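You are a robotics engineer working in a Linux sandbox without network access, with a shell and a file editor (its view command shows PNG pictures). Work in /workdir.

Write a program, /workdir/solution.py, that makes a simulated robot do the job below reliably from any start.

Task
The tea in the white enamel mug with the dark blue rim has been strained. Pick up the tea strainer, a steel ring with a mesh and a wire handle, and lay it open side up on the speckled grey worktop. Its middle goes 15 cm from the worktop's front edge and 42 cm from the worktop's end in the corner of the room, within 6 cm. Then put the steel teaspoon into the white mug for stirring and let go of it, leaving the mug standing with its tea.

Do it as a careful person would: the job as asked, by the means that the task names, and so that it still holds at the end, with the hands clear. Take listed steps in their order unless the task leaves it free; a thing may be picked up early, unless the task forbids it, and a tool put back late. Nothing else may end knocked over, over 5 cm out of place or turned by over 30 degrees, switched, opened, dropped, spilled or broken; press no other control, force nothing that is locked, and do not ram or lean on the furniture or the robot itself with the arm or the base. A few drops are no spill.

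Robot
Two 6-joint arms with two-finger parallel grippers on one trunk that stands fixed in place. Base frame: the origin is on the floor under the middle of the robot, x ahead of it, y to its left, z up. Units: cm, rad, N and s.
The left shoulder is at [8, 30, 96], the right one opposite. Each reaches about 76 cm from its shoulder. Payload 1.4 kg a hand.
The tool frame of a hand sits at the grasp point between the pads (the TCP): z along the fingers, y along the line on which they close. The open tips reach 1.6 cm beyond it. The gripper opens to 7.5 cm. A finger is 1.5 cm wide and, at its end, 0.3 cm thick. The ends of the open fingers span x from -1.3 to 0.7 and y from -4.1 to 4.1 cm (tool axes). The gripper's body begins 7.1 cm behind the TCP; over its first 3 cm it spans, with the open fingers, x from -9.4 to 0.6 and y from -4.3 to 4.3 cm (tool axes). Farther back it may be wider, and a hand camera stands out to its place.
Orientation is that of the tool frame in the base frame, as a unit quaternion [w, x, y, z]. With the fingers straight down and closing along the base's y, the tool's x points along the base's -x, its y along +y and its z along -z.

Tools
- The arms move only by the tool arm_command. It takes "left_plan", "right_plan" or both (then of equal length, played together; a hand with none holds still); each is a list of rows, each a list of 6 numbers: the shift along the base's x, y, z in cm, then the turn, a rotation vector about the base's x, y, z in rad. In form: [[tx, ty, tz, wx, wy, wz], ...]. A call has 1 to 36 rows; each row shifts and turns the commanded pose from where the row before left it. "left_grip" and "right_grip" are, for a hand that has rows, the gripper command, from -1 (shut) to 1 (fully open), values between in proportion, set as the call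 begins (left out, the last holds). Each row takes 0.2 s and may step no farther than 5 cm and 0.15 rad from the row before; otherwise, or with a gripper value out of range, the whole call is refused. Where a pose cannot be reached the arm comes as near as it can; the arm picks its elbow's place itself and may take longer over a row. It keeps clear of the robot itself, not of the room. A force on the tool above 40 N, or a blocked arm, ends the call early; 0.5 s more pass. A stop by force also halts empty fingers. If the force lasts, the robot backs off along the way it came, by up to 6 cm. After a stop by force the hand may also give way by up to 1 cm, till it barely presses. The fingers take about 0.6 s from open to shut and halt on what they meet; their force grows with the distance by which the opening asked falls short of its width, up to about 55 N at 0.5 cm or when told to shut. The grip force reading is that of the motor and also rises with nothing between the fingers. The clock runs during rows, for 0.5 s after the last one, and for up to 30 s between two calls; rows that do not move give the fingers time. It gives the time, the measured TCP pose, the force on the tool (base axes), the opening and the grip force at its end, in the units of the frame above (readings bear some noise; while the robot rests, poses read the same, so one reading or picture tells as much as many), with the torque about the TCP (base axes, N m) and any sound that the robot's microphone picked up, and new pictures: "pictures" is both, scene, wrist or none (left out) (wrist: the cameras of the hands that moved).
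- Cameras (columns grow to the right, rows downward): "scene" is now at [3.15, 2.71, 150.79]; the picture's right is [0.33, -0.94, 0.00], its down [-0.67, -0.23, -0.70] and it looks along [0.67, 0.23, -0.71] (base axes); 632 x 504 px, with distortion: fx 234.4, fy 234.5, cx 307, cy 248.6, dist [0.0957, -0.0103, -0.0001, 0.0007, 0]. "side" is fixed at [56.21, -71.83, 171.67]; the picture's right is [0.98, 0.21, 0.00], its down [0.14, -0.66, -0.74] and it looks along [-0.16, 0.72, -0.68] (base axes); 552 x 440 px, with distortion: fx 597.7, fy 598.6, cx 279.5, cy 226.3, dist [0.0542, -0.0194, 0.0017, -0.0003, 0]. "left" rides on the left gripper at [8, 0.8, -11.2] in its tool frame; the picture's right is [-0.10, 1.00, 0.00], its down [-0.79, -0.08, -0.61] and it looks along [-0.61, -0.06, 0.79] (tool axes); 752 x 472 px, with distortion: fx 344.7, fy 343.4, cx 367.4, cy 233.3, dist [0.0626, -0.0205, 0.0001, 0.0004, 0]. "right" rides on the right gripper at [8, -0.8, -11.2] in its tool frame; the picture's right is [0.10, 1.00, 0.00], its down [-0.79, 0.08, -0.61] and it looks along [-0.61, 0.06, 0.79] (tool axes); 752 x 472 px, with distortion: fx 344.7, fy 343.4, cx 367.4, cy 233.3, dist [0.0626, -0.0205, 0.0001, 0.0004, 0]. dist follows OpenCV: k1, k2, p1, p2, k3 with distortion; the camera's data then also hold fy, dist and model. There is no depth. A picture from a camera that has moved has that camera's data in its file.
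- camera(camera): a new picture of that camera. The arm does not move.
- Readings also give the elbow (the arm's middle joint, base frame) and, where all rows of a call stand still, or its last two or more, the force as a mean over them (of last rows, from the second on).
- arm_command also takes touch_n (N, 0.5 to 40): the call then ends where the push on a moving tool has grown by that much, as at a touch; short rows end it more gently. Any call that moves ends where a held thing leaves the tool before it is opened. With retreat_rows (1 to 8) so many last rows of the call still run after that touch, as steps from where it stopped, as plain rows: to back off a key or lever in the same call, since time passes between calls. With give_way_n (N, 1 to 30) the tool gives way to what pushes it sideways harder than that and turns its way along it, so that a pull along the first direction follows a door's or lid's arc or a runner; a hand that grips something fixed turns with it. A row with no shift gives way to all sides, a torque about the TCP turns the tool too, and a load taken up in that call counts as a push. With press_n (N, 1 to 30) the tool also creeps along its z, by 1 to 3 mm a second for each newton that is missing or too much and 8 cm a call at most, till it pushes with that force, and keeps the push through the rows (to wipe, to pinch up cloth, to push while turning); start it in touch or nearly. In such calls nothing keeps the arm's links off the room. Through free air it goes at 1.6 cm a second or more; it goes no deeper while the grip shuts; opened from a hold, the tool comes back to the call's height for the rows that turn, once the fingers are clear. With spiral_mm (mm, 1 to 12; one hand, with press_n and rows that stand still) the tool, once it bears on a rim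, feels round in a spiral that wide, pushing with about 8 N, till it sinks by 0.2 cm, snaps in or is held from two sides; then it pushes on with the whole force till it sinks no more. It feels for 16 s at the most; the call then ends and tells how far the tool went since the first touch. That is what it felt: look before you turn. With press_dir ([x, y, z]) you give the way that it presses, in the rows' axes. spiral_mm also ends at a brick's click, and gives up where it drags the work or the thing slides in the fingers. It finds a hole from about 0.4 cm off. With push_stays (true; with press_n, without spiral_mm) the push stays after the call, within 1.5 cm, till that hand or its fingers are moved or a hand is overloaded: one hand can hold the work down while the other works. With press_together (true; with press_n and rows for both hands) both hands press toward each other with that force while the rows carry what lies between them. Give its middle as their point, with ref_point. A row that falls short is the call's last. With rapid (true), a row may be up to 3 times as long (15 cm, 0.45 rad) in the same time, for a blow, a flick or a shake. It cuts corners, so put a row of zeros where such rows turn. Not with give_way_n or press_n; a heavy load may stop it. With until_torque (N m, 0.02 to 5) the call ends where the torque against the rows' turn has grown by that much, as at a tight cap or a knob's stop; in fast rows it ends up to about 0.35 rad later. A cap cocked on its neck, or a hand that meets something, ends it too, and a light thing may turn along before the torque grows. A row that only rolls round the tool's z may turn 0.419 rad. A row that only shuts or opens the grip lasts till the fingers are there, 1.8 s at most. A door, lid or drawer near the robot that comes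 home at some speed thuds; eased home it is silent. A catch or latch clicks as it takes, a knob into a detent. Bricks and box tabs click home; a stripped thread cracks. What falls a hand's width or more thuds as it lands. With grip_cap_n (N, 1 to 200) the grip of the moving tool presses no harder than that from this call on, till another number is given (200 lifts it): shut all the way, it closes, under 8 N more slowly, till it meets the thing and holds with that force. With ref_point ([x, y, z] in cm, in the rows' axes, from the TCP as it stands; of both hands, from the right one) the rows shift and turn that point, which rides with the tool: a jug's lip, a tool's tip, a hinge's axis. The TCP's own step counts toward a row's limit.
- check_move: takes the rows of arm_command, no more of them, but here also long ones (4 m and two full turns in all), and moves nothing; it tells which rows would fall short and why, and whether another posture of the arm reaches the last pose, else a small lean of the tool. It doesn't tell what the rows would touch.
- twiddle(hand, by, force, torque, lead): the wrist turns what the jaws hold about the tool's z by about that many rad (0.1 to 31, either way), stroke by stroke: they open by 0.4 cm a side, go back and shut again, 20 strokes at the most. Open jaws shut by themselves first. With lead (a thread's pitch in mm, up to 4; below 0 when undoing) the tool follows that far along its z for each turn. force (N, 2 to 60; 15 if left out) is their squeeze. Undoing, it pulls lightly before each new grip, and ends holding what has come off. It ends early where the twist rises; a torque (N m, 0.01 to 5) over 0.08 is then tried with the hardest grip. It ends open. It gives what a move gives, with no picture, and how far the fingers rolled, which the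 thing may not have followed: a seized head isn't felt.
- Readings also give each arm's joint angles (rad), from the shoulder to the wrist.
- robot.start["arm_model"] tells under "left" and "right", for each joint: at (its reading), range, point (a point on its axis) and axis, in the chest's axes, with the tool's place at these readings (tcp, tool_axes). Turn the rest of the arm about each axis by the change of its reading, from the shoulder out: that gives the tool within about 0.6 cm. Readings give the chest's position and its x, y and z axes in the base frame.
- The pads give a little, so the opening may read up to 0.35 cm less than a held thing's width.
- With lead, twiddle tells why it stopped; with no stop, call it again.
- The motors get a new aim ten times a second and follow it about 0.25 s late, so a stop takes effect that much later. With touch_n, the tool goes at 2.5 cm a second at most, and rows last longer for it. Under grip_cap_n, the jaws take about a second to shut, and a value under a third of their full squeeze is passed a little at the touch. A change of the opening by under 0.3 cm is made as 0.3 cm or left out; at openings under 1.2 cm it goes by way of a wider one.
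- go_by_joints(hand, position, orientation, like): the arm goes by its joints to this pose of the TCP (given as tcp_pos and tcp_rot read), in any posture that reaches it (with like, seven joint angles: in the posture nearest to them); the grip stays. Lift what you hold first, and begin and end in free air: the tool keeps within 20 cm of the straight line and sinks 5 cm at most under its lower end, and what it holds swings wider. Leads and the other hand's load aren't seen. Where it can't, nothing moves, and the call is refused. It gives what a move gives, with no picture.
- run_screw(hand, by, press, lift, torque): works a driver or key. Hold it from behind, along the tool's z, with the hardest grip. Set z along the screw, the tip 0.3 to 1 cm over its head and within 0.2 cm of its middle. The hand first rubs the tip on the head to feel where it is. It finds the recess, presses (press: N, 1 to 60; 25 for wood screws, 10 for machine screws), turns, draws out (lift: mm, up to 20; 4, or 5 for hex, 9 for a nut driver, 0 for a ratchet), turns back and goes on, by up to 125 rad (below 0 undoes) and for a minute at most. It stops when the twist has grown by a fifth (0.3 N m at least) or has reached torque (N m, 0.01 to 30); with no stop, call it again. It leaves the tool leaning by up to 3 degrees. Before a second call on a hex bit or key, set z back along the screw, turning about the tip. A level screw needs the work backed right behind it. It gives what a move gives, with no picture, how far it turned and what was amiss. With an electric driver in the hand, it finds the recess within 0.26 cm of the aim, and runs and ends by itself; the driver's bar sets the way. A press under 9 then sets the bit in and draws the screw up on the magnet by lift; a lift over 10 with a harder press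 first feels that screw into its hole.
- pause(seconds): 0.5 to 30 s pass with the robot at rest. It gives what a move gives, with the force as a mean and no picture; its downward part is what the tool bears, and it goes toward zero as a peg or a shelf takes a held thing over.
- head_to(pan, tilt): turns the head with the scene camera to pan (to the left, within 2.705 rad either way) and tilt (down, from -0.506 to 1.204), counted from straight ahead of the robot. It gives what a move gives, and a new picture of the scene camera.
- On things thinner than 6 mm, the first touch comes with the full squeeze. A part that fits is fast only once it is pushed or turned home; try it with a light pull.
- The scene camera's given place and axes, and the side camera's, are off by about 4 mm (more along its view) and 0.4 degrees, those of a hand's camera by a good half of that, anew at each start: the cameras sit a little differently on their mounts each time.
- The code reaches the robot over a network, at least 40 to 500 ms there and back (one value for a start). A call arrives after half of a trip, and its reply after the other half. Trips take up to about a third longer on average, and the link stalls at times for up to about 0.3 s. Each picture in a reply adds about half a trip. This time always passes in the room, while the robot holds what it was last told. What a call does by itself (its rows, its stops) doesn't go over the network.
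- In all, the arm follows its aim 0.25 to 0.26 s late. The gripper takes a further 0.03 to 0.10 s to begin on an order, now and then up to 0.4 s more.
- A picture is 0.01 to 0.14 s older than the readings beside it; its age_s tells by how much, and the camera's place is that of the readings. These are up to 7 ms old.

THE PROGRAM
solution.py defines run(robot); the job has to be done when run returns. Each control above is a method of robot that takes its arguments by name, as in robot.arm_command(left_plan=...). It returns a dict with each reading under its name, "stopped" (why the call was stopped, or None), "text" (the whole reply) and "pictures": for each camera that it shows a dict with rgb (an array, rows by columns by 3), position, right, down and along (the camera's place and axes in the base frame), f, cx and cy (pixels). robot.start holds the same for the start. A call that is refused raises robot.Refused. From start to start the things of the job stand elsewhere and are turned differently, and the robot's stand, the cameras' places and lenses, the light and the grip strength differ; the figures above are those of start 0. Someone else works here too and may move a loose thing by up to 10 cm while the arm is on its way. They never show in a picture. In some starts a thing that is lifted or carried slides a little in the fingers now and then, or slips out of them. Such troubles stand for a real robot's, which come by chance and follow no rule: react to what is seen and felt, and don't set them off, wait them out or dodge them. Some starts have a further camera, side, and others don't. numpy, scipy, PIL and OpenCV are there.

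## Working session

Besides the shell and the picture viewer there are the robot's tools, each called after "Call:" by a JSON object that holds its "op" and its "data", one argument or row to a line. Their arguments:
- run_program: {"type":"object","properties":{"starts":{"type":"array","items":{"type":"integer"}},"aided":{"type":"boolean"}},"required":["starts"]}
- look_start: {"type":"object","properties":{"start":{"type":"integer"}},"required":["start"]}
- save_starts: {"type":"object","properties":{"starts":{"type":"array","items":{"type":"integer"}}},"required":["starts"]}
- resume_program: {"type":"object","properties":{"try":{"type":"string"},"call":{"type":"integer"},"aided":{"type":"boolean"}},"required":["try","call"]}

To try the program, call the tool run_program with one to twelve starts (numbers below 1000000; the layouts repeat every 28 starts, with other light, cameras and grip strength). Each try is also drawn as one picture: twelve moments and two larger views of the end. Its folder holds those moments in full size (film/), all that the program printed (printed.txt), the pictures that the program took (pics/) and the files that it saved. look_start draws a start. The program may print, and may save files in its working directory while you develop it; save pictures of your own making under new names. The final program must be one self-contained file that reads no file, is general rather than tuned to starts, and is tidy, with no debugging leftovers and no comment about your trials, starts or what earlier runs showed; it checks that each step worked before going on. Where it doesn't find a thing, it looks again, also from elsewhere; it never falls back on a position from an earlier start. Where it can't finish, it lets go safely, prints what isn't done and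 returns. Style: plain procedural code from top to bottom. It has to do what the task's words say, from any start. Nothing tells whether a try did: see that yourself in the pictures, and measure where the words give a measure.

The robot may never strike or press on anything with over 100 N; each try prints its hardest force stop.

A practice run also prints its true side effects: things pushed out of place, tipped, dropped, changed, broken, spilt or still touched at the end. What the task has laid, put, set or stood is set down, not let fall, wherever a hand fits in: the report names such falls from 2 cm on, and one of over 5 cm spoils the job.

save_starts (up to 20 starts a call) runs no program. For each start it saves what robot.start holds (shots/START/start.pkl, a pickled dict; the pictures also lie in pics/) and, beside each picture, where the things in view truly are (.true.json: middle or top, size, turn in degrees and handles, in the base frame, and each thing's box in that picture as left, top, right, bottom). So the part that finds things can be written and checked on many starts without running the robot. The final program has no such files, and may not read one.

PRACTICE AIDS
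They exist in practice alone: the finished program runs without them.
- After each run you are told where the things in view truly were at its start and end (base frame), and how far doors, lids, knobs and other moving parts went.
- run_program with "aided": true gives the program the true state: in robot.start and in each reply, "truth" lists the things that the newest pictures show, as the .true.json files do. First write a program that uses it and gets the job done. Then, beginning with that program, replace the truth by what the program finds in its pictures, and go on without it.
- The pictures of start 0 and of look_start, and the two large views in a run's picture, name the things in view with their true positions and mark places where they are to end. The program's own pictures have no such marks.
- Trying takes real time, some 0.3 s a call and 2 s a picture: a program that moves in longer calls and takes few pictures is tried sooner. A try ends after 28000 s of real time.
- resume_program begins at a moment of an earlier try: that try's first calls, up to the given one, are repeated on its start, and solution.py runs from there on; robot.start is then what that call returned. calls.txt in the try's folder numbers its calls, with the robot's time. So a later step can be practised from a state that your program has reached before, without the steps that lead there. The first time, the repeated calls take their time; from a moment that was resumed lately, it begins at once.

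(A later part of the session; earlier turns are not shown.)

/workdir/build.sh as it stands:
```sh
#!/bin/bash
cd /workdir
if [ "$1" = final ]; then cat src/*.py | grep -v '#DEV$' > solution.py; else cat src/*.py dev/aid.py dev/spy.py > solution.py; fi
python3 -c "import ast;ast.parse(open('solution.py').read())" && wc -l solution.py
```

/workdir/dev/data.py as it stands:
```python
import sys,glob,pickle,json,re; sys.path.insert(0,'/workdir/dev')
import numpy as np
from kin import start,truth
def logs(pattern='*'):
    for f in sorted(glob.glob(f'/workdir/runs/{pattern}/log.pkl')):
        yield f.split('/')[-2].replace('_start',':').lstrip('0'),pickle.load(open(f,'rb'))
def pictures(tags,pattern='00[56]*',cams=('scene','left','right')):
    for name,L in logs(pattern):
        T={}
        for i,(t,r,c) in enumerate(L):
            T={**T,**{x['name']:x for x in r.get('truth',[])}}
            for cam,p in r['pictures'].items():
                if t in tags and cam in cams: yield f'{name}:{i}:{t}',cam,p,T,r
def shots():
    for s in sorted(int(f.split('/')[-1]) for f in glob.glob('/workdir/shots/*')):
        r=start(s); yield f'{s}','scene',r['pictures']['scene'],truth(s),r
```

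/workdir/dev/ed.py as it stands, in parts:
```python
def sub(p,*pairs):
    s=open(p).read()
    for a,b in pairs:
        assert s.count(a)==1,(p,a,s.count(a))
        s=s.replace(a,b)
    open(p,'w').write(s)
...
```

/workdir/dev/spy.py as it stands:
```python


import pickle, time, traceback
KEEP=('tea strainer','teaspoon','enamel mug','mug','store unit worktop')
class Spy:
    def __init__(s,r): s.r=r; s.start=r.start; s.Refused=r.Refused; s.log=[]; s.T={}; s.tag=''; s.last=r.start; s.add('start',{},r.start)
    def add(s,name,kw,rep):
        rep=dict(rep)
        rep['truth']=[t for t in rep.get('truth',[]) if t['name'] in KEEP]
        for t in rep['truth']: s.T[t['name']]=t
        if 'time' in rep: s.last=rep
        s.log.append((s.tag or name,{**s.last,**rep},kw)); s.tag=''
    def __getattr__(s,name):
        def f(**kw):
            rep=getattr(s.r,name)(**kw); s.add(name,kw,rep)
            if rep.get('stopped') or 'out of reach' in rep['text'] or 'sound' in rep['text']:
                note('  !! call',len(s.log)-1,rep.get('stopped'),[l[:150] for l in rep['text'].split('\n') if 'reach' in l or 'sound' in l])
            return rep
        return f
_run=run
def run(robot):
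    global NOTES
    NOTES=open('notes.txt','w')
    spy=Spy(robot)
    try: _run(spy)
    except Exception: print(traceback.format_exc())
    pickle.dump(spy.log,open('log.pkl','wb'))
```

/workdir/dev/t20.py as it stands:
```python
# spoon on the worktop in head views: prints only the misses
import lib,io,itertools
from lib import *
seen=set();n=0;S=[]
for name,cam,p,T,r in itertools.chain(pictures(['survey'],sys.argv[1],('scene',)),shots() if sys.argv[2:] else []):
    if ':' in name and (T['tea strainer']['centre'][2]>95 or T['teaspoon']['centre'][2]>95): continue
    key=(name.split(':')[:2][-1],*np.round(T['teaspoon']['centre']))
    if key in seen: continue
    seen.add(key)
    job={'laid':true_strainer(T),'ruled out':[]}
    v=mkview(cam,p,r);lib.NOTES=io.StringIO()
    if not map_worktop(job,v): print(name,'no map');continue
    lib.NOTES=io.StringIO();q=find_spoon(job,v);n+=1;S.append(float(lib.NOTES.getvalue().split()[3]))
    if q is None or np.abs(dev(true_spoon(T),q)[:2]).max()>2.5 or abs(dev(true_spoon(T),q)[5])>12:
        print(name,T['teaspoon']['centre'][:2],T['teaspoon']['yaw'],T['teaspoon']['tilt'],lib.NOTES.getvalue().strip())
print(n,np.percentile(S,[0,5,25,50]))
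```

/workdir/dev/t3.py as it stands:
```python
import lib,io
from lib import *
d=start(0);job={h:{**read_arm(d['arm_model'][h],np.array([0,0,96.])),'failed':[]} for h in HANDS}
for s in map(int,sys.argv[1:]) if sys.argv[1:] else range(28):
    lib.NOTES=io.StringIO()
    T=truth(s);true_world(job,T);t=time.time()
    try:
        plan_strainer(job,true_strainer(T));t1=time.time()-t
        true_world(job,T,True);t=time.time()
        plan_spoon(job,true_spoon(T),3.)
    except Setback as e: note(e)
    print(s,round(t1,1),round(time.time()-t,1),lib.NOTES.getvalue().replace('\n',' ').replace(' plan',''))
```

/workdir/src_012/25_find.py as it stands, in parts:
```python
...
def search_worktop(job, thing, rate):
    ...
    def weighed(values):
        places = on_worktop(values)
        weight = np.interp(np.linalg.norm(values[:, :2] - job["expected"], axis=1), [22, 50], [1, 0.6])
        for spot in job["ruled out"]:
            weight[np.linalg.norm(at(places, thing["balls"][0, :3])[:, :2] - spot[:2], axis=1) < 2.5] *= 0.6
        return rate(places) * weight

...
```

```bash
cd /workdir && cat src/10_head.py
```

```text
"""Lay the tea strainer on the worktop, then stand the teaspoon in the enamel mug.

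Lengths are in cm and in the base frame. A pose is a 4 x 4 matrix; most functions take whole stacks of them.
"""
from functools import partial

import cv2
import numpy as np
from scipy import ndimage
from scipy.spatial.transform import Rotation

HANDS = ("left", "right")
UP = np.array([0.0, 0.0, 1.0])

# The job.
FROM_FRONT, FROM_END, TOLERANCE = 15.0, 42.0, 6.0

# Sizes of the furniture and the things.
WORKTOP, SLAB = 91.0, 5.4
FREE_DEPTH = 36.0  # the arms stay out of the strip along the back wall, where the tall things and the glassware stand

# Mug frame: origin on the worktop under the axis, handle along +x. Balls are x, y, z, radius.
MUG_RADIUS, MUG_HEIGHT = 4.3, 8.0
MUG_BALLS = np.array([[0, 0, 0, 4.0], [5.2, 0, 0, 1.0], [6.6, 0, 0, 1.0]])
BLUE_MUG_SIZE = (0.95, 0.95, 1.19)

# Strainer frame: origin in the ring's centre, handle along -x, open side +z.
RING_RADIUS, BOWL_DEPTH, HANDLE_END, STRAINER_MIDDLE = 3.25, 3.0, -13.8, -4.7
SLOPE_ON_MUG, SLOPE_ON_WORKTOP = 21.0, 13.0
STRAINER_BALLS = np.array([[0, 0, 0, 3.3], [4, 0, 0, 0.7]] + [[x, 0, 0, 0.8] for x in (-5, -7, -9, -11, -13)])
STRAINER_WIRE = np.array([[-3.2, 0.93, 0], [-5.1, 0.6, 0], [-13.0, 0.83, 0], [-13.5, 0.57, 0], [-13.6, 0, 0]])
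STRAINER_BOWL = [(3.5, 0.15), (3.5, -0.25), (3.2, -0.35), (3.0, -1.3), (2.5, -2.2), (1.6, -2.85), (0.1, -3.05)]

# Spoon frame: origin on the worktop under the middle of the lying spoon, bowl along +x.
SPOON_TIP = np.array([7.0, 0.0, 0.7])
SPOON_BALLS = np.array([[5.5, 0, 1.2, 1.5], [3.8, 0, 1.2, 1.3]] + [[x, 0, 0.6, 0.6] for x in (-6.5, -4.5, -2.5, -0.5, 1.5)])
SPOON_SHAPE = np.array([  # x, and there the half width, the height and the bowl's depth
    [-7.0, -6.8, -6.3, -5.5, -4.0, -2.0, 0.00, 1.50, 2.40, 2.80, 3.30, 4.00, 4.80, 5.60, 6.30, 6.80, 7.00],
    [0.17, 0.39, 0.43, 0.42, 0.39, 0.31, 0.22, 0.18, 0.22, 0.54, 1.00, 1.31, 1.36, 1.13, 0.78, 0.46, 0.12],
    [0.23, 0.17, 0.14, 0.12, 0.25, 0.65, 1.08, 1.28, 1.30, 1.27, 1.22, 1.18, 1.12, 1.04, 0.97, 0.92, 0.90],
    [0.00, 0.00, 0.00, 0.00, 0.00, 0.00, 0.00, 0.00, 0.00, 0.23, 0.45, 0.78, 0.98, 0.90, 0.60, 0.25, 0.00]])

# The hand in its tool frame: one finger as x, z, radius and the rest, with the camera on its stalk, as balls.
FINGER = np.array([[0.35, 1.3, 0.3], [-0.5, 0.5, 0.3], [0.3, 0.2, 0.4], [-1.3, -0.4, 0.4], [0.1, -1.4, 0.6],
                   [-2.2, -1.6, 0.6], [-0.3, -3.3, 1.0], [-3.6, -3.4, 0.9], [-0.6, -5.8, 1.35], [-3.4, -5.8, 1.35],
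                   [-6.0, -5.8, 1.1]])
HAND_BALLS = np.array([[x, y, z, 1.6] for x in (-1.0, -4.4, -7.9) for y in (-2.8, 0.0, 2.8) for z in (-7.3, -9.0)]
                      + [[-4.4, 0, z, 3.0] for z in (-11, -14, -17)]
                      + [[x, 0, -13.3, 1.0] for x in (1.0, 4.0, 6.5)] + [[9.3, y, -13.0, 1.8] for y in (-0.8, 0.8)])
FINGER_CORNERS = np.array([[0.7, -0.05, 1.7], [0.7, 0.4, 1.7], [0.7, 2.3, -5.6], [0.7, 2.3, -7.5], [0.7, -0.05, -7.0],
                           [-7.0, -0.1, -7.0], [-7.0, -0.1, -5.5]])
FINGERTIP = np.array([0.35, 0.0, 1.3])
FINGERTIP_RADIUS = 0.3
FULL_OPENING = 7.5

# The grid on which obstacles are mapped, and the number of directions in which edges are looked for.
MAP_CORNER, MAP_STEP, MAP_SHAPE = np.array([20.0, -60.0]), 0.25, (360, 560)
DIRECTIONS = 16


class Setback(Exception):
    """A step didn't work out."""


def check(condition, trouble):
    if not condition:
        raise Setback(trouble)


# ---------------------------------------------------------------- poses

def combinations(*axes):
    """Every combination of the given values, as one flat array for each axis."""
    return [a.ravel().astype(float) for a in np.meshgrid(*axes, indexing="ij")]


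def shift(x, y, z):
    x, y, z = np.broadcast_arrays(x, y, z)
    pose = np.zeros(x.shape + (4, 4)) + np.eye(4)
    pose[..., :3, 3] = np.stack([x, y, z], -1)
    return pose


def turn(axis, degrees):
    angle = np.radians(degrees)
    i, j = {"x": (1, 2), "y": (2, 0), "z": (0, 1)}[axis]
    pose = np.zeros(np.shape(angle) + (4, 4)) + np.eye(4)
    pose[..., i, i] = pose[..., j, j] = np.cos(angle)
    pose[..., j, i], pose[..., i, j] = np.sin(angle), -np.sin(angle)
    return pose


def at(pose, points):
    """Where points given in the frame of each pose lie."""
    points = np.asarray(points, float)
    if points.ndim == 1:
        return pose[..., :3, :3] @ points + pose[..., :3, 3]
    return points @ np.swapaxes(pose[..., :3, :3], -1, -2) + pose[..., None, :3, 3]


def heading(pose):
    return np.degrees(np.arctan2(pose[..., 1, 0], pose[..., 0, 0]))


def pointing_down(tilt):
    """The tool with its fingers down, leaning toward +x by tilt, its camera on the -x side."""
    return turn("y", 180.0 - tilt)


def between(start, end, count):
    """Poses on the straight way from start to end, both included."""
    part = np.linspace(0, 1, count)[:, None]
    swing = Rotation.from_matrix(end[:3, :3] @ start[:3, :3].T).as_rotvec()
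    poses = shift(*(start[:3, 3] + part * (end[:3, 3] - start[:3, 3])).T)
    poses[:, :3, :3] = Rotation.from_rotvec(part * swing).as_matrix() @ start[:3, :3]
    return poses


# ---------------------------------------------------------------- the arm's geometry

def read_arm(model, chest):
    """Link lengths and joint ranges, in the angles that joints_for uses."""
    used = [0, 1, 3, 4, 5, 6]
    points, axes = np.array(model["point"], float)[used], np.array(model["axis"], float)[used]
    tool = shift(*(model["tcp"] + chest))
    tool[:3, :3] = np.array(model["tool_axes"]).T
    outward = np.cross(axes[1], UP)
    wrist = points[5] + axes[5] * ((points[4] - points[5]) @ axes[5])
    chain = [complex((p - points[0]) @ outward, p[2]) for p in (*points[1:4], wrist)]
    arm = {"base": points[0] * [1, 1, 0] + chest, "shoulder": chain[0], "links": np.abs(np.diff(chain)),
           "wrist": tool[:3, :3].T @ (wrist - model["tcp"])}
    sense = np.sign([axes[0][2], -1, -1, -1, axes[4] @ np.cross(tool[:3, 2], axes[1]), axes[5] @ tool[:3, 2]])
    play = (np.array(model["range"]) - np.array(model["at"])[:, None])[used]
    ends = joints_for(arm, tool)[0][:, None] + sense[:, None] * play
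    arm["low"], arm["high"] = ends.min(1), ends.max(1)
    return arm


def in_arm_plane(yaw, point):
    """A point of the arm's upright plane, given as outward + 1j * up, as a vector in space."""
    return np.stack([point.real * np.cos(yaw), point.real * np.sin(yaw), point.imag], -1)


def joints_for(arm, tool):
    """The joint angles for tool poses, and the length that the arm has to spare there."""
    upper, fore, link = arm["links"]
    wrist = at(tool, arm["wrist"]) - arm["base"]
    yaw = np.arctan2(wrist[..., 1], wrist[..., 0])
    local = (turn("z", -np.degrees(yaw)) @ tool)[..., :3, :3]
    pitch = np.arctan2(local[..., 2, 2], local[..., 0, 2])
    swing = np.arcsin(np.clip(local[..., 1, 2], -1, 1))
    hinge = local[..., 2, :] * np.cos(pitch)[..., None] - local[..., 0, :] * np.sin(pitch)[..., None]
    roll = np.arctan2(hinge[..., 1], -hinge[..., 0])
    span = np.hypot(wrist[..., 0], wrist[..., 1]) + 1j * wrist[..., 2] - link * np.exp(1j * pitch) - arm["shoulder"]
    bend = np.arccos(np.clip((np.abs(span) ** 2 - upper ** 2 - fore ** 2) / (2 * upper * fore), -1, 1))
    lift = np.angle(span) + np.arctan2(fore * np.sin(bend), upper + fore * np.cos(bend))
    return np.stack([yaw, lift, -bend, pitch - lift + bend, swing, roll], -1), upper + fore - np.abs(span)


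def arm_chain(arm, joints):
    """Elbow, end of the forearm and direction of the wrist link in the arm's plane."""
    ways = np.exp(1j * np.cumsum(joints[..., 1:4], -1))
    elbow = arm["shoulder"] + arm["links"][0] * ways[..., 0]
    return elbow, elbow + arm["links"][1] * ways[..., 1], ways[..., 2]


def tool_for(arm, joints):
    _, forearm, way = arm_chain(arm, joints)
    wrist = arm["base"] + in_arm_plane(joints[..., 0], forearm + arm["links"][2] * way)
    angles = np.degrees(joints)
    return (shift(*np.moveaxis(wrist, -1, 0)) @ turn("z", angles[..., 0]) @ turn("y", -np.angle(way, deg=True))
            @ turn("z", angles[..., 4]) @ turn("y", 90.0) @ turn("z", angles[..., 5]) @ shift(*-arm["wrist"]))


def joint_room(arm, joints):
    return np.minimum(joints - arm["low"], arm["high"] - joints).min(-1)


def within_reach(arm, tool):
    """A tool pose, leaned just as much as it takes for the arm to reach it."""
    x, y, z = combinations(*[np.arange(-12, 12.1, 1.5)] * 3)
    tools = tool @ turn("x", x) @ turn("y", y) @ turn("z", z)
    joints, spare = joints_for(arm, tools)
    lean = np.where((spare > 0.4) & (joint_room(arm, joints) > 0.015), x * x + 0.4 * y * y + z * z, np.inf)
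    check(np.isfinite(lean.min()), "a pose is out of reach")
    return tools[np.argmin(lean)]


def arm_balls(arm, tools, opening, load=None):
    """Balls that cover the load, the fingers, the hand and the arm, in that order: centres and radii."""
    parts = [] if load is None else [(tools, load)]
    parts += [(tools @ shift(0, side * opening / 2, 0), np.c_[FINGER[:, 0], side * FINGER[:, 2], FINGER[:, 1:]])
              for side in (-1, 1)]
    parts.append((tools, HAND_BALLS))
    joints = joints_for(arm, tools)[0]
    elbow, forearm, way = arm_chain(arm, joints)
    flat = np.stack([forearm + way * (arm["links"][2] - 1.5 + 6j), forearm + way * (2 + 3j)]
                    + [forearm + (elbow - forearm) * part for part in np.linspace(0, 1, 7)], -1)
    centres = [at(pose, balls[:, :3]) for pose, balls in parts] + [arm["base"] + in_arm_plane(joints[..., :1], flat)]
    radii = [balls[:, 3] for _, balls in parts] + [np.full(flat.shape[-1], 4.0)]
    return np.concatenate(centres, -2), np.concatenate(radii)


def held_balls(hold, balls):
    """A held thing's balls in the tool frame; hold is the tool's pose in the thing's frame."""
    return np.c_[at(np.linalg.inv(hold), balls[:, :3]), balls[:, 3]]


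# ---------------------------------------------------------------- room to move

def outside_corner(a, b):
    """Signed distance from the region where both a and b are negative."""
    return np.hypot(np.maximum(a, 0), np.maximum(b, 0)) + np.minimum(np.maximum(a, b), 0)


def gap_to_things(job, centres):
    """Distance of points from the enamel mug's wall and from all else that stands on the worktop."""
    height = centres[..., 2] - WORKTOP
    from_axis = np.linalg.norm(centres[..., :2] - job["mug"][:2, 3], axis=-1)
    gap = outside_corner(np.abs(from_axis - MUG_RADIUS + 0.15) - 0.15, height - MUG_HEIGHT)
    cells = np.moveaxis((centres[..., :2] - MAP_CORNER) / MAP_STEP, -1, 0)
    for top, distance in job["clutter"] + job["strainer room"] + job["spoon room"]:
        gap = np.minimum(gap, outside_corner(ndimage.map_coordinates(distance, cells, order=1, mode="nearest"),
                                             height - top))
    return gap


def clearance(job, hand, tools, opening, load=None, touching=False):
    """The least gap round the arm at each tool pose. With touching, fingers and load may meet the worktop."""
    centres, radii = arm_balls(job[hand], tools, opening, load)
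    to_worktop = outside_corner(job["front"] - centres[..., 0], centres[..., 2] - WORKTOP) - radii
    if touching:
        to_worktop = to_worktop[..., 2 * len(FINGER) + (0 if load is None else len(load)):]
    return np.minimum(to_worktop.min(-1), (gap_to_things(job, centres) - radii).min(-1))


def awkwardness(job, hand, tools, opening, cost):
    """Adds to cost how tight each tool pose is for the joints and in the room; infinite if it won't do."""
    joints, spare = joints_for(job[hand], tools)
    room = joint_room(job[hand], joints)
    cost = cost + 2.5 * np.maximum(0, 1 - room / 0.22) ** 2 + 3 * np.maximum(0, 1 - spare / 4) ** 2
    cost[(room < 0.05) | (spare < 0.7)] = np.inf
    for failed in job[hand]["failed"]:
        cost += 2 * np.maximum(0, 1 - np.linalg.norm(joints - failed, axis=-1) / 0.5)
    possible = np.flatnonzero(np.isfinite(cost))
    for first in range(0, len(possible), 4000):
        batch = possible[first:first + 4000]
        gap = clearance(job, hand, tools[batch], np.broadcast_to(opening, cost.shape)[batch], touching=True)
        cost[batch] += np.where(gap < 0.4, np.inf, 3 * np.maximum(0, 1 - gap / 3) ** 2)
    return cost


# ---------------------------------------------------------------- moving

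def tool_pose(job, hand):
    w, x, y, z = job["reply"][hand + "_tcp_rot"]
    pose = shift(*job["reply"][hand + "_tcp_pos"])
    pose[:3, :3] = Rotation.from_quat([x, y, z, w]).as_matrix()
    return pose


def opening_of(job, hand):
    return job["reply"][hand + "_opening"]


def command(job, hand, path, **options):
    """Plays the poses of a path as rows, and keeps track of the pose that the arm is told to hold."""
    turns = Rotation.from_matrix(path[1:, :3, :3] @ np.swapaxes(path[:-1, :3, :3], 1, 2)).as_rotvec()
    rows = np.c_[np.diff(path[:, :3, 3], axis=0), turns].tolist()
    reply = job["reply"] = job["robot"].arm_command(**{hand + "_plan": rows}, **options)
    aim = job[hand]["aim"] = tool_pose(job, hand)
    check(not reply["stopped"], reply["stopped"])
    if "out of reach" not in reply["text"]:
        aim[:] = path[-1]
    elif "short by 0.0 cm" in reply["text"]:
        aim[:, 3] = path[-1, :, 3]


def hold_still(job, hand, rows, **options):
    command(job, hand, np.array([job[hand]["aim"]] * (rows + 1)), **options)


def follow(job, hand, path, pace):
    """Plays a closely sampled path at about pace cm a row."""
    turns = Rotation.from_matrix(path[1:, :3, :3] @ np.swapaxes(path[:-1, :3, :3], 1, 2)).magnitude()
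    way = np.r_[0, np.cumsum(np.maximum(np.linalg.norm(np.diff(path[:, :3, 3], axis=0), axis=1), 28 * turns))]
    stations = np.searchsorted(way, np.linspace(0, way[-1], int(way[-1] / pace) + 2)[1:-1])
    path = path[np.r_[0, stations, -1].astype(int)]
    for first in range(0, len(path) - 1, 36):
        command(job, hand, path[first:first + 37])
        short = job[hand]["aim"][:3] - path[first:first + 37][-1, :3]
        check(np.abs(short).max() < 0.15, f"the {hand} arm falls short of its way")


def go_straight(job, hand, goal, pace=1.5):
    follow(job, hand, between(job[hand]["aim"], within_reach(job[hand], goal), 200), pace)


def detour(arm, goal, rise, ahead, lead, lag, count):
    """Tool poses on a way to goal joint by joint, with the shoulder raised and the tool further ahead in between."""
    start, end = np.clip(joints_for(arm, np.array([arm["aim"], goal]))[0], arm["low"] + 0.01, arm["high"] - 0.01)
    part = np.linspace(0, 1, count)
    bulge = np.sin(np.pi / 2 * np.interp(part, [0, 0.3, 0.7, 1], [0, 1, 1, 0]))
    joints = start + np.interp(part, [lead, 1 - lag], [0, 1])[:, None] * (end - start)
    joints[:, 1] += rise * bulge
    return shift(ahead * bulge, 0, 0) @ tool_for(arm, joints)


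def travel(job, hand, goal, load=None):
    """Goes to goal by a way that keeps clear of the things, and a load low and over the worktop."""
    arm = job[hand]
    goal = within_reach(arm, goal)
    best_cost, best = np.inf, None
    for rise, ahead, lead, lag in zip(*combinations([0, 0.08, 0.16, 0.26, 0.4, 0.6], [0, 4, 8], [0, 0.25], [0, 0.25])):
        path = detour(arm, goal, rise, ahead, lead, lag, 41)
        joints, spare = joints_for(arm, path)
        gap = clearance(job, hand, path, opening_of(job, hand), load)
        wanted = np.minimum(*(gap[i] + 0.3 * np.linalg.norm(path[:, :3, 3] - path[i, :3, 3], axis=1) for i in (0, -1)))
        cost = np.max(np.minimum(wanted, 4.0) - gap) + 2 * rise + 0.05 * ahead + 0.2 * (lead + lag)
        if load is not None:
            x, _, z = at(path, load[:, :3].mean(0)).T
            cost += 0.5 * np.mean(np.maximum(0, job["front"] + 4 + 0.3 * (z - WORKTOP) - x))
        possible = min(joint_room(arm, joints).min(), spare.min()) > -1e-6 and gap.min() > min(0.8, gap[0], gap[-1]) - 0.3
        if possible and cost < best_cost:
            best_cost, best = cost, (rise, ahead, lead, lag)
    check(best, f"the {hand} arm has no clear way")
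    follow(job, hand, detour(arm, goal, *best, 401), 3.0 if load is None else 2.0)


def set_opening(job, hand, opening, force=200.0):
    hold_still(job, hand, 3 if force == 200 else 8, **{hand + "_grip": 2 * opening / FULL_OPENING - 1}, grip_cap_n=force)


def settle(job, hand, goal):
    """Goes straight to goal and takes out what the soft joints leave between the tool and it."""
    go_straight(job, hand, goal, 1.0)
    for _ in range(2):
        miss = goal[:3, 3] - tool_pose(job, hand)[:3, 3]
        if np.linalg.norm(miss) > 0.3:
            go_straight(job, hand, shift(*np.clip(0.8 * miss, -1, 1)) @ job[hand]["aim"])


def touch_down(job, hand, depth, push=-np.inf):
    """Lowers the hand in small steps until it no longer follows them and bears push, by depth at the most."""
    heights = [tool_pose(job, hand)[2, 3]]
    F = [job["reply"][hand + "_force"][2]] #DEV
    for _ in range(round(depth / 0.4)):
        go_straight(job, hand, shift(0, 0, -0.4) @ job[hand]["aim"])
        heights.append(tool_pose(job, hand)[2, 3])
        F.append(job["reply"][hand + "_force"][2]) #DEV
        if len(heights) > 3 and heights[-4] - heights[-1] < 0.5 and job["reply"][hand + "_force"][2] > push:
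            break
    note('  touch', -np.diff(heights), F, 'lag', heights[-1] - job[hand]["aim"][2, 3]) #DEV


def park(job, hand):
    """Draws the open hand back and aside, clear of the worktop and out of the head's view."""
    outward = 40.0 * np.sign(job[hand]["base"][1])
    goal = shift(*job[hand]["base"]) @ turn("z", outward) @ shift(19, 0, 8) @ pointing_down(25.0)
    if "mug" not in job:
        go_straight(job, hand, goal, 3.0)
    elif np.linalg.norm(goal[:3, 3] - job[hand]["aim"][:3, 3]) > 2:
        travel(job, hand, goal)
    if opening_of(job, hand) < FULL_OPENING - 0.5:
        set_opening(job, hand, FULL_OPENING)
```

```bash
cd /workdir && cat src/20_see.py && cat dev/ed.py && cat dev/res.py
```

```text
# ---------------------------------------------------------------- pictures

def view_of(picture, zoom=1, region=None):
    """A picture freed of distortion and cut down to a region's points: log brightness, tint and projection."""
    lens = np.array([[picture["f"], 0, picture["cx"]], [0, picture.get("fy", picture["f"]), picture["cy"]], [0, 0, 1]])
    axes = np.array([picture[name] for name in ("right", "down", "along")], float)
    eye = np.array(picture["position"], float)
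    to_camera = np.c_[axes, -axes @ eye]
    low, high = np.zeros(2), np.array(picture["rgb"].shape[1::-1])
    if region is not None:
        corners = np.clip(pixels({"matrix": lens @ to_camera}, region), low, high)
        low, high = corners.min(0), corners.max(0)
    cut = np.array([[zoom, 0, -zoom * low[0]], [0, zoom, -zoom * low[1]], [0, 0, 1]]) @ lens
    source = cv2.initUndistortRectifyMap(lens, np.array(picture.get("dist", [0.0] * 5)), None, cut,
                                         [int(zoom * n) for n in high - low], cv2.CV_32FC1)
    colour = cv2.remap(np.log(picture["rgb"].astype(np.float32) + 10), *source, cv2.INTER_CUBIC,
                       borderMode=cv2.BORDER_REPLICATE)
    outside = cv2.remap(np.zeros(picture["rgb"].shape[:2], np.uint8), *source, cv2.INTER_NEAREST, borderValue=1)
    tint = colour - colour.mean(-1, keepdims=True)
    return {"light": colour.mean(-1), "tint": tint - np.median(tint[::4, ::4], (0, 1)), "hidden": outside,
            "matrix": cut @ to_camera, "eye": eye, "zoom": zoom, "edges": None}


def copy_of(view):
    """A view in which more can be hidden without changing the given one."""
    return {**view, "hidden": view["hidden"].copy(), "edges": None}


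def pixels(view, points):
    flat = points @ view["matrix"][:, :3].T + view["matrix"][:, 3]
    return flat[..., :2] / np.maximum(flat[..., 2:], 0.1)


def seen_at(view, image, x, y, z):
    """What an image of this view holds at a two-dimensional array of points."""
    where = pixels(view, np.stack(np.broadcast_arrays(x, y, z), -1)).astype(np.float32)
    return cv2.remap(image, np.clip(where, -1, 9999), None, cv2.INTER_LINEAR, borderMode=cv2.BORDER_REPLICATE)


def grown(mask, by):
    return cv2.dilate(mask.astype(np.uint8), cv2.getStructuringElement(cv2.MORPH_ELLIPSE, (2 * by + 1, 2 * by + 1)))


def broadly(image, size):
    """A brightness or tint image without its thin and small features."""
    middle = np.median(image[::8, ::8])
    levels = np.clip((image - middle) * 80 + 128.5, 0, 255).astype(np.uint8)
    return (cv2.medianBlur(levels, size).astype(np.float32) - 128) / 80 + middle


def hide(view, points, filled=True):
    """Takes what lies within points, or only the strokes between pairs of them, out of later searches in this view."""
    drawn = np.clip(pixels(view, points.reshape(-1, 3)), -9999, 9999).astype(np.int32)
    if filled:
        hull = cv2.convexHull(drawn)
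        cv2.fillConvexPoly(view["hidden"], hull, 1)
        cv2.polylines(view["hidden"], [hull], True, 1, 9)
    else:
        cv2.polylines(view["hidden"], drawn.reshape(-1, 2, 2), False, 1, 6)


def hide_gripper(view, tool, opening):
    hide(view, at(tool, np.stack(combinations([-9.4, 0.8], [-4.5, 4.5], [-6.0, -10.0]), -1)))
    for side in (-1, 1):
        hide(view, at(tool, (FINGER_CORNERS + [0, opening / 2, 0]) * [1, side, 1]))


def look(job, hand):
    """A new view from a hand's camera, once the arm has come to rest."""
    hold_still(job, hand, 1, pictures="wrist")
    view = view_of(job["reply"]["pictures"][hand])
    hide_gripper(view, tool_pose(job, hand), opening_of(job, hand))
    return view


# ---------------------------------------------------------------- matching outlines to pictures

def edge_maps(view):
    """For each direction, how much each pixel speaks for (up to 1) or against an edge or line running that way."""
    across, along = 0.55 + 0.55 * view["zoom"], 4.0
    rows, columns = np.mgrid[-10:11, -10:11]
    maps = np.empty((DIRECTIONS, *view["light"].shape), np.float32)
    for layer, angle in zip(maps, np.arange(DIRECTIONS) * np.pi / DIRECTIONS):
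        a = (columns * np.cos(angle) + rows * np.sin(angle)) / along
        b = (rows * np.cos(angle) - columns * np.sin(angle)) / across
        bell = np.exp(-(a * a + b * b) / 2)
        step, line = b * bell, 0.7 * (b * b - np.average(b * b, weights=bell)) * bell
        energy = cv2.magnitude(*(cv2.filter2D(view["light"], -1, kernel / bell.sum()) for kernel in (step, line)))
        layer[:] = energy / (0.003 + np.exp(cv2.blur(np.log(energy + 0.002), (41, 41))))
    strongest = cv2.dilate(maps.max(0), np.ones((5, 5), np.uint8))
    maps -= 0.7 + 0.4 * maps.mean(0)
    maps *= (view["hidden"] == 0) / (2 + 0.85 * strongest)
    maps[:, [0, -1]] = maps[:, :, [0, -1]] = 0
    return maps


def match(view, outline, poses):
    """How well the picture bears out an outline (pairs of points) at each pose: about 0 by chance, 1 at best."""
    if view["edges"] is None:
        view["edges"] = edge_maps(view)
    height, width = view["light"].shape
    ends = np.c_[outline.reshape(-1, 3), np.ones(2 * len(outline))].T.astype(np.float32)
    scores = []
    for first in range(0, len(poses), 1000):
        flat = (view["matrix"] @ poses[first:first + 1000]).astype(np.float32).reshape(-1, 4) @ ends
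        depth = np.maximum(flat[2::3], 0.1)
        u, v = flat[0::3] / depth, flat[1::3] / depth
        direction = np.rint(np.arctan2(v[:, 1::2] - v[:, ::2], u[:, 1::2] - u[:, ::2]) * (DIRECTIONS / np.pi))
        column = np.clip((u[:, 1::2] + u[:, ::2] + 1) / 2, 0, width - 1).astype(np.int32)
        row = np.clip((v[:, 1::2] + v[:, ::2] + 1) / 2, 0, height - 1).astype(np.int32)
        scores.append(view["edges"].take((direction.astype(np.int32) % DIRECTIONS * height + row) * width + column).mean(1))
    return np.concatenate(scores)


def best_of(rate, low, high, count):
    """The values between low and high that rate highest, and their rating: many random tries, then breeding."""
    dice = np.random.default_rng(0)
    values = dice.uniform(low, high, (count, len(low)))
    rating = np.concatenate([rate(values[first:first + 20000]) for first in range(0, count, 20000)])
    for size in np.geomspace(1000, 100, 60).astype(int):
        best = np.argsort(-rating)[:size]
        values, rating = values[best], rating[best]
        stride = 10 ** dice.uniform(-2.0, 0.0, (size, 1)) * (dice.random(values.shape) < 0.8)
        bred = np.clip(values + stride * (dice.permutation(values) - dice.permutation(values)), low, high)
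        bred_rating = rate(bred)
        better = bred_rating > rating
        values[better], rating[better] = bred[better], bred_rating[better]
    return values[np.argmax(rating)], rating.max()


def eye_in(view, pose):
    return at(np.linalg.inv(pose), view["eye"])


def fit(view, outline_for, guess, doubt, pivot=(0.0, 0.0, 0.0)):
    """The pose near guess that the picture bears out best, and the match of the part that can be seen there.

    doubt is how far the guess may well be off: along its x, y and z, and in degrees about them at pivot.
    """
    def nudged(values):
        x, y, z, roll, pitch, yaw = (values * doubt).T
        return (guess @ shift(pivot[0] + x, pivot[1] + y, pivot[2] + z) @ turn("z", yaw) @ turn("y", pitch)
                @ turn("x", roll) @ shift(*np.negative(pivot)))

    values = np.zeros(6)
    for reach, count in ((2.5, 50000), (0.7, 3000)):
        outline = outline_for(eye_in(view, nudged(values)))
        values, _ = best_of(lambda v: match(view, outline, nudged(v)) - 0.004 * (v * v).sum(1),
                            values - reach, values + reach, count)
    pose = nudged(values)
    hidden = seen_at(view, view["hidden"], *at(pose, outline).T).mean()
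    return pose, match(view, outline, pose[None])[0] / max(1 - hidden, 0.6)


# ---------------------------------------------------------------- outlines, each for an eye in the thing's frame

def strokes(points, length):
    """A line through points, cut into pieces of about that length."""
    points = np.array(points, float)
    way = np.r_[0, np.cumsum(np.linalg.norm(np.diff(points, axis=0), axis=1))]
    stations = np.linspace(0, way[-1], max(2, round(way[-1] / length) + 1))
    points = np.stack([np.interp(stations, way, axis) for axis in points.T], -1)
    return np.stack([points[:-1], points[1:]], 1)


def arc(radius, z, start=0.0, end=360.0):
    angles = np.radians(np.linspace(start, end, 41))
    return np.stack([radius * np.cos(angles), radius * np.sin(angles), np.full(41, z)], -1)


def flanks(pieces, radius, eye):
    """Both edges of a rod along the pieces. Its radius may differ along x, y and z."""
    sideways = np.cross(pieces[:, 1] - pieces[:, 0], pieces.mean(1) - eye)
    sideways *= radius / np.linalg.norm(sideways, axis=1, keepdims=True)
    return np.concatenate([pieces + sideways[:, None], pieces - sideways[:, None]])


def silhouette(sections, eye, count):
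    """The outline, in count pieces, of a body given as a row of cross-sections."""
    ahead = sections.mean((0, 1)) - eye
    axes = Rotation.align_vectors([UP], [ahead / np.linalg.norm(ahead)])[0].as_matrix()
    local, scale = (sections - eye) @ axes.T, 50 * np.linalg.norm(ahead)
    flat = local[..., :2] / np.maximum(local[..., 2:], 1) * scale + 600
    mask = np.zeros((1200, 1200), np.uint8)
    for pair in zip(flat, flat[1:]):
        cv2.fillConvexPoly(mask, cv2.convexHull(np.rint(np.concatenate(pair)).astype(np.int32)), 1)
    border = max(cv2.findContours(mask, cv2.RETR_EXTERNAL, cv2.CHAIN_APPROX_NONE)[0], key=len)
    pieces = strokes(border[:, 0], cv2.arcLength(border, False) / count)
    nearest = np.linalg.norm(pieces.mean(1)[:, None] - flat.reshape(-1, 2), axis=-1).argmin(1)
    rays = np.concatenate([(pieces - 600) / scale, np.ones((len(pieces), 2, 1))], -1)
    return eye + rays * local[..., 2].ravel()[nearest, None, None] @ axes


def mug_outline(eye):
    facing = np.degrees(np.arctan2(eye[1], eye[0]))
    half = np.degrees(np.arccos(4.04 / max(4.04, np.hypot(*eye[:2]))))
    rim = arc(4.13, 7.78) if eye[2] > MUG_HEIGHT else arc(4.13, 7.78, facing - half, facing + half)
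    parts = [flanks(strokes(rim, 0.9), [0.12, 0.12, 0.2], eye)]
    if half > 45:
        parts += [strokes([end + UP, end + 7 * UP], 0.8) for end in arc(4.04, 0, facing - half, facing + half)[[0, -1]]]
        parts.append(strokes(arc(3.94, 0.17, facing - half + 10, facing + half - 10), 0.8))
    return np.concatenate(parts)


def mug_handle_outline():
    return strokes(at(shift(4.9, 0, 4.5) @ turn("x", 90.0), arc(2.4, 0, -100, 100)), 0.5)


def strainer_outline(eye):
    wire = strokes(np.r_[STRAINER_WIRE, STRAINER_WIRE[-2::-1] * [1, -1, 1]], 0.8)
    bowl = np.array([arc(radius, z) for radius, z in STRAINER_BOWL])
    return np.concatenate([flanks(wire, 0.06, eye), strokes(arc(3.2, 0.15), 0.8), silhouette(bowl, eye, 30)])


def spoon_outline(eye, roll=0.0, slope=0.0, rise=0.0):
    lie = shift(0, 0, 0.5 + rise) @ turn("y", slope) @ turn("x", roll) @ shift(0, 0, -0.5)
    x = np.linspace(-7, 7, 85)[:, None]
    width, height, hollow = (np.interp(x, SPOON_SHAPE[0], row) for row in SPOON_SHAPE[1:])
    side, up, _ = arc(1.0, 0).T
    sections = np.broadcast_arrays(x, width * side, height + 0.04 * up - hollow * np.minimum(up, 0) ** 2)
    return silhouette(at(lie, np.stack(sections, -1)), eye, 70)


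# How each thing is fitted to a hand's view: doubt and pivot as in fit, and the least match that counts as seen.
MUG = {"name": "mug", "outlines": [mug_outline], "doubt": np.array([1.3, 1.3, 1.0, 3, 3, 0]), "pivot": (0, 0, 8),
       "enough": 0.28}
STRAINER = {"name": "strainer", "outlines": [strainer_outline], "doubt": np.array([1.3, 1.3, 1.0, 3, 3, 5]),
            "pivot": (-7, 0, 0), "enough": 0.17, "balls": STRAINER_BALLS}
SPOON = {"name": "spoon", "outlines": [spoon_outline], "doubt": np.array([1.3, 1.3, 0.6, 4, 3, 4]), "pivot": (0, 0, 0),
         "enough": 0.18, "balls": SPOON_BALLS}

# Once a hand has been at it, the spoon may also lie on either side or upside down.
TOUCHED_SPOON = {**SPOON, "outlines": [partial(spoon_outline, roll=roll, slope=slope, rise=rise) for roll, slope, rise
                                       in ((0, 0, 0), (110, -6.2, 0.5), (-110, -6.2, 0.5), (180, 4.6, 0.5))]}
def sub(p,*pairs):
    s=open(p).read()
    for a,b in pairs:
        assert s.count(a)==1,(p,a,s.count(a))
        s=s.replace(a,b)
    open(p,'w').write(s)
def cut(p,a,b,new):
    s=open(p).read();i=s.index(a);j=s.index(b,i) if b else len(s);open(p,'w').write(s[:i]+new+s[j:])
from data import *
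import os
for name,L in logs(sys.argv[1]):
    run,st=name.split(':');d=f'/workdir/runs/{int(run):03d}_start{st}/'
    txt=open(d+'notes.txt').read()
    g=lambda p:' '.join(re.findall(p,txt))
    print(name,'t',L[-1][1]['time'],'| onmug',g(r'strainer on mug (\S+)'),'| laid',g(r'laid off goal (\S+)'),'| shut',g(r'shut open (\S+)'),'| miss',g(r'miss \[(\S+)'),'| over',g(r'over open.*(TIP.*)'),'| in',g(r'down open.*TIP (\[[^]]*\])'),'| seen',g(r'spoon in mug (\S+)'))
```

```bash
cd /workdir/dev && cat > t21.py <<'E'
from lib import *
D=[]
for name,cam,p,T,r in shots():
    m=np.array(T['white enamel mug']['centre'][:2]) if 'white enamel mug' in T else None
    if m is None:
        print(list(T));break
    s=np.array(T['teaspoon']['centre'][:2])
    D.append([*m,*s,np.linalg.norm(m-s)])
D=np.array(D);print(D.min(0),D.max(0))
E
python3 t21.py; cat lib.py | head -60
```

```text
['tea strainer', 'store unit worktop', 'teaspoon', 'enamel mug', 'mug', 'marker pen', 'folded cleaning cloth', 'batch card', 'kettle switch', 'top store unit drawer', 'kettle', 'labelled sachet', 'kettle lid', 'right store unit cupboard drawer', 'kettle base']
import sys,time; sys.path.insert(0,'/workdir/dev')
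from data import *
from show import grid
for _f in ('src/10_head.py','src/20_see.py','src/25_find.py','src/30_plan.py','dev/aid.py'):
    try: exec(compile(open('/workdir/'+_f).read(),_f,'exec'))
    except FileNotFoundError: pass
def mkview(cam,p,r):
    v=view_of(p,2,np.stack(combinations([22,100],[-50,90],[85,100]),-1)) if cam=='scene' else view_of(p)
    if cam!='scene': hide_gripper(v,tool_pose({'reply':r},cam),r[cam+'_opening'])
    return v
def bgr(v): return np.clip(np.exp(v['light'][...,None]+v['tint'])*150/np.exp(np.percentile(v['light'],70))-10,0,255).astype(np.uint8)[...,::-1].copy()
def true_mug(T):
    m=T['enamel mug'];a=np.radians(m['yaw']);return shift(m['centre'][0]-1.6*np.cos(a),m['centre'][1]-1.6*np.sin(a),WORKTOP)
def tile(v,items,label,size=300,flip=None,margin=1.25):
    pts=[pixels(v,at(p,o.reshape(-1,3))).reshape(-1,2,2) for o,p,c in items]
    H,W=v['light'].shape
    a=np.clip(np.concatenate([q.reshape(-1,2) for q in pts]),0,[W,H]);c=(a.min(0)+a.max(0))/2;k=size/max(60,np.ptp(a,axis=0).max()*margin)
    if v['zoom']==1: k=-k
    A=np.array([[k,0,size/2-k*c[0]],[0,k,size/2-k*c[1]]]);im=cv2.warpAffine(bgr(v),A,(size,size),flags=cv2.INTER_CUBIC)
    for q,(o,p,col) in zip(pts,items):
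        for m in np.clip(q.mean(1)*k+A[:,2],-99,999): cv2.circle(im,(int(m[0]*8),int(m[1]*8)),6,col,-1,cv2.LINE_AA,3)
    cv2.putText(im,label,(2,13),0,.45,(0,255,255),1);return im
def dev(a,b):
    d=np.linalg.inv(a)@b;return np.r_[d[:3,3],np.degrees(Rotation.from_matrix(d[:3,:3]).as_rotvec())].round(1)Traceback (most recent call last):
  File "/workdir/dev/t21.py", line 9, in <module>
    D=np.array(D);print(D.min(0),D.max(0))
                        ~~~~~^^^
    return umr_minimum(a, axis, None, out, keepdims, initial, where)
ValueError: zero-size array to reduction operation minimum which has no identity
```

```bash
cd /workdir/dev && sed -i "s/white enamel mug/enamel mug/g" t21.py && python3 t21.py
```

```text
[ 41.9         -4.3         40.2        -19.6         11.00727032] [65.          9.         64.1        -4.4        22.08574201]
```

```bash
cd /workdir/dev && python3 - <<'E'
from ed import *
sub('../src/25_find.py',("[22, 50], [1, 0.6])","[24, 50], [1, 0.4])"))
E
time python3 t20.py '01[0-5]*' shots; time python3 t3.py 2>&1 | cut -c1-220
```

```text
15 [40.7, -9.1] 77.0 0 spoon on worktop 0.39 [43.47 31.68] 177.47
912 no map
79 [0.34  0.388 0.45  0.49 ]
0 1.8 6.7 strainer [left -11.6 25 0 0 0.55 1.13 4.5] spoon [right [-3.8 0 30] [0 0 3.4] 0.6 1.22] 
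1 1.2 6.4 strainer [left -11.6 30 0 8 1.06 1.54 4.5] spoon [right [-3.8 0 45] [0 0 3.4] 0.6 2.25] 
2 1.3 8.9 strainer [left -11.6 25 0 0 0.58 0.76 4.5] spoon [right [0.6 180 40] [0 8 3.4] 1.23 to 49.9 -14 -165 0 1.55 5.78] 
3 1.5 6.8 strainer [left -11.6 25 0 0 0.55 0.76 4.5] spoon [right [-3.8 0 35] [0 0 3.4] 0.6 1.29] 
4 1.4 6.4 strainer [left -11.6 30 0 4 0.93 1.12 4.5] spoon [right [-3.8 0 40] [0 0 3.4] 0.6 1.59] 
5 1.1 7.2 strainer [left -11.6 30 0 4 0.76 2.64 4.5] spoon [right [-2.8 180 30] [0 0 3.4] 1.2 6.37] 
6 1.5 7.4 strainer [left -11.6 25 0 0 0.55 0.74 4.5] spoon [left [-3.8 0 30] [0 0 3.4] 0.6 1.14] 
7 1.4 7.6 strainer [left -11.6 30 0 4 0.78 0.99 4.5] spoon [right [0.6 180 25] [0 -8 3.4] 0.68 to 45.9 -8 -60 15 2.48 6.34] 
8 1.5 8.4 strainer [left -11.6 25 0 0 0.55 0.74 4.5] spoon [right [0.6 180 35] [0 0 3.4] 0.01 to 46.9 -14 -165 0 1.48 4.49] 
9 1.1 6.5 strainer [left -11.6 25 0 12 1.42 1.97 4.5] spoon [left [-3.8 0 50] [0 0 3.4] 2.73 3.52] 
10 1.5 7.6 strainer [left -11.6 30 0 4 0.76 1.02 4.5] spoon [right [0.6 180 35] [0 0 3.4] 0.02 to 45.9 -8 -60 15 2.65 5.85] 
11 1.4 7.3 strainer [left -11.6 30 0 4 0.76 1.02 4.5] spoon [right [0.6 180 40] [0 8 3.4] 1.34 to 49.9 -16 -180 0 3.21 7.55] 
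12 1.1 6.0 strainer [left -11.6 30 0 4 0.76 2.45 4.5] spoon [right [-3.8 0 40] [0 0 3.4] 1.27 1.99] 
13 1.4 8.1 strainer [left -11.6 30 0 0 0.66 2.2 4.5] spoon [right [-3.8 180 20] [0 0 2.3] 3.64 5.38] 
14 0.8 6.9 strainer [left -11.6 35 0 16 2.46 3.01 4.5] spoon [right [-2.8 180 35] [0 -8 3.4] 3.03 7.33] 
15 1.5 7.4 strainer [left -11.6 25 0 4 0.65 0.86 4.5] spoon [right [-3.8 0 40] [0 0 3.4] 0.9 1.65] 
16 1.5 6.9 strainer [left -11.6 25 0 4 0.65 0.86 4.5] spoon [right [-3.8 0 45] [0 0 3.4] 0.81 1.6] 
17 1.1 6.2 strainer [left -11.6 45 0 24 5.16 5.94 4.5] spoon [right [0.6 180 35] [0 -8 3.4] 2.2 to 58.9 -8 -60 45 5.59 13.9] 
18 0.9 6.6 strainer [left -11.6 30 0 4 0.76 3.47 4.5] spoon [left [-3.8 0 50] [0 0 3.4] 1.01 1.78] 
19 1.1 6.5 strainer [left -11.6 30 0 4 0.76 3.17 4.5] spoon [right [-3.8 0 45] [0 0 3.4] 1.58 2.37] 
20 1.1 6.4 strainer [left -11.6 25 0 4 0.65 0.86 4.5] spoon [right [-3.8 0 40] [0 0 3.4] 0.6 1.49] 
21 1.8 7.2 strainer [left -11.6 40 0 8 1.44 1.77 4.5] spoon [right [-3.8 0 40] [-24 0 3.4] 3.87 5.59] 
22 0.9 7.0 strainer [left -11.6 40 0 16 2.59 3.14 4.5] spoon [right [-2.8 180 -20] [0 -8 3.4] 1.79 4.17] 
23 0.8 6.8 strainer [left -11.6 40 0 12 2.06 2.61 4.5] spoon [right [-3.8 0 45] [0 0 3.4] 1.56 3.25] 
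24 0.9 7.5 strainer [left -11.6 40 0 16 2.61 3.16 4.5] spoon [right [-2.8 180 40] [0 0 3.4] 1.43 7.49] 
25 1.8 8.0 strainer [left -11.6 25 0 4 0.72 1.79 4.5] spoon [right [-2.8 180 30] [0 -8 3.4] 2.32 7.49] 
26 1.5 7.6 strainer [left -11.6 30 0 4 0.76 1.87 4.5] spoon [right [0.6 180 25] [0 -32 3.4] 8.97 to 49.9 -16 -180 0 3.42 15.42] 
27 1.7 6.2 strainer [left -11.6 25 0 8 0.94 1.53 4.5] spoon [right [-3.8 0 40] [0 0 3.4] 0.6 2.06] 
real	4m36.449s
user	6m5.315s
sys	0m2.767s

real	3m56.565s
user	3m54.951s
sys	0m0.297s
```

```bash
cd /workdir && ./build.sh
```

```text
1524 solution.py
```

Call:
{"op": "run_program", "data": {
  "starts": [10],
  "aided": true
}}

```text
start 10: the program ran to its end; ended at 267 s after 111 calls; force stops 0; side effects: none; picture: runs/016_start10/film.png
truly, at the start (base frame, cm): tea strainer middle [49.7, 6.9, 100.7], turned -90.0 degrees; store unit worktop top [68.4, -3.0, 91.0], turned -90.0 degrees; teaspoon middle [48.9, -6.6, 91.7], turned -159.0 degrees; enamel mug middle [50.0, 5.1, 95.0], turned -80.0 degrees; folded cleaning cloth middle [53.0, -25.0, 91.3], its own corners [[44.9, -16.8, 91.1], [44.8, -17.5, 91.3], [45.3, -17.4, 91.4], [45.6, -17.1, 91.6]], 26% lying open; marker pen middle [50.0, -45.0, 91.9], turned -20.0 degrees; mug middle [56.1, 35.8, 95.7], turned -90.0 degrees; top store unit drawer middle [62.2, 40.7, 77.9], slid to 0.0 (shut 0.0, open 47.5); batch card middle [51.0, -60.0, 91.0], its own corners [[46.8, -53.9, 91.0], [47.7, -66.6, 91.0], [55.2, -66.1, 91.0], [54.3, -53.4, 91.0]], 100% lying open; labelled sachet middle [68.0, -35.0, 91.4]; kettle switch middle [65.3, 43.3, 94.8], turned to 0.0 degrees (shut 0.0, open 14.0); labelled sachet middle [68.0, -22.0, 91.4];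 right store unit cupboard drawer middle [62.2, -49.1, 77.9], slid to 0.0 (shut 0.0, open 47.5); left store unit cupboard drawer middle [62.2, -5.4, 77.9], slid to 0.0 (shut 0.0, open 47.5); second store unit drawer middle [62.2, 40.7, 63.5], slid to 0.0 (shut 0.0, open 47.5)
truly, at the end (base frame, cm): tea strainer middle [52.3, 23.3, 93.4], turned -17.0 degrees; store unit worktop top [68.4, -3.0, 91.0], turned -90.0 degrees; teaspoon middle [48.2, 5.6, 96.6], turned 13.0 degrees; enamel mug middle [49.5, 4.9, 95.0], turned -82.0 degrees; marker pen middle [50.0, -45.0, 91.9], turned -20.0 degrees; mug middle [56.1, 35.8, 95.7], turned -90.0 degrees; batch card middle [51.0, -60.0, 91.0], its own corners [[46.8, -53.9, 91.0], [47.7, -66.6, 91.0], [55.2, -66.1, 91.0], [54.3, -53.4, 91.0]], 100% lying open; folded cleaning cloth middle [53.0, -25.0, 91.3], its own corners [[44.9, -16.8, 91.1], [44.8, -17.5, 91.3], [45.3, -17.4, 91.4], [45.6, -17.1, 91.6]], 26% lying open
truly, parts that move: top store unit drawer slides from 0 (shut) to 475 (open) mm: 0 at the start, 0 to 0 on the way, 0 at the end; kettle switch turns from 0 (shut) to 14 (open) degrees: 0 at the start, 0 to 0 on the way, 0 at the end; right store unit cupboard drawer slides from 0 (shut) to 475 (open) mm: 0 at the start, 0 to 0 on the way, 0 at the end; left store unit cupboard drawer slides from 0 (shut) to 475 (open) mm: 0 at the start, 0 to 0 on the way, 0 at the end; second store unit drawer slides from 0 (shut) to 475 (open) mm: 0 at the start, 0 to 0 on the way, 0 at the end; kettle lid turns from 0 (shut) to 82 (open) degrees: -0 at the start, -0 to -0 on the way, -0 at the end
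Setback: the spoon isn't where it was expected
```

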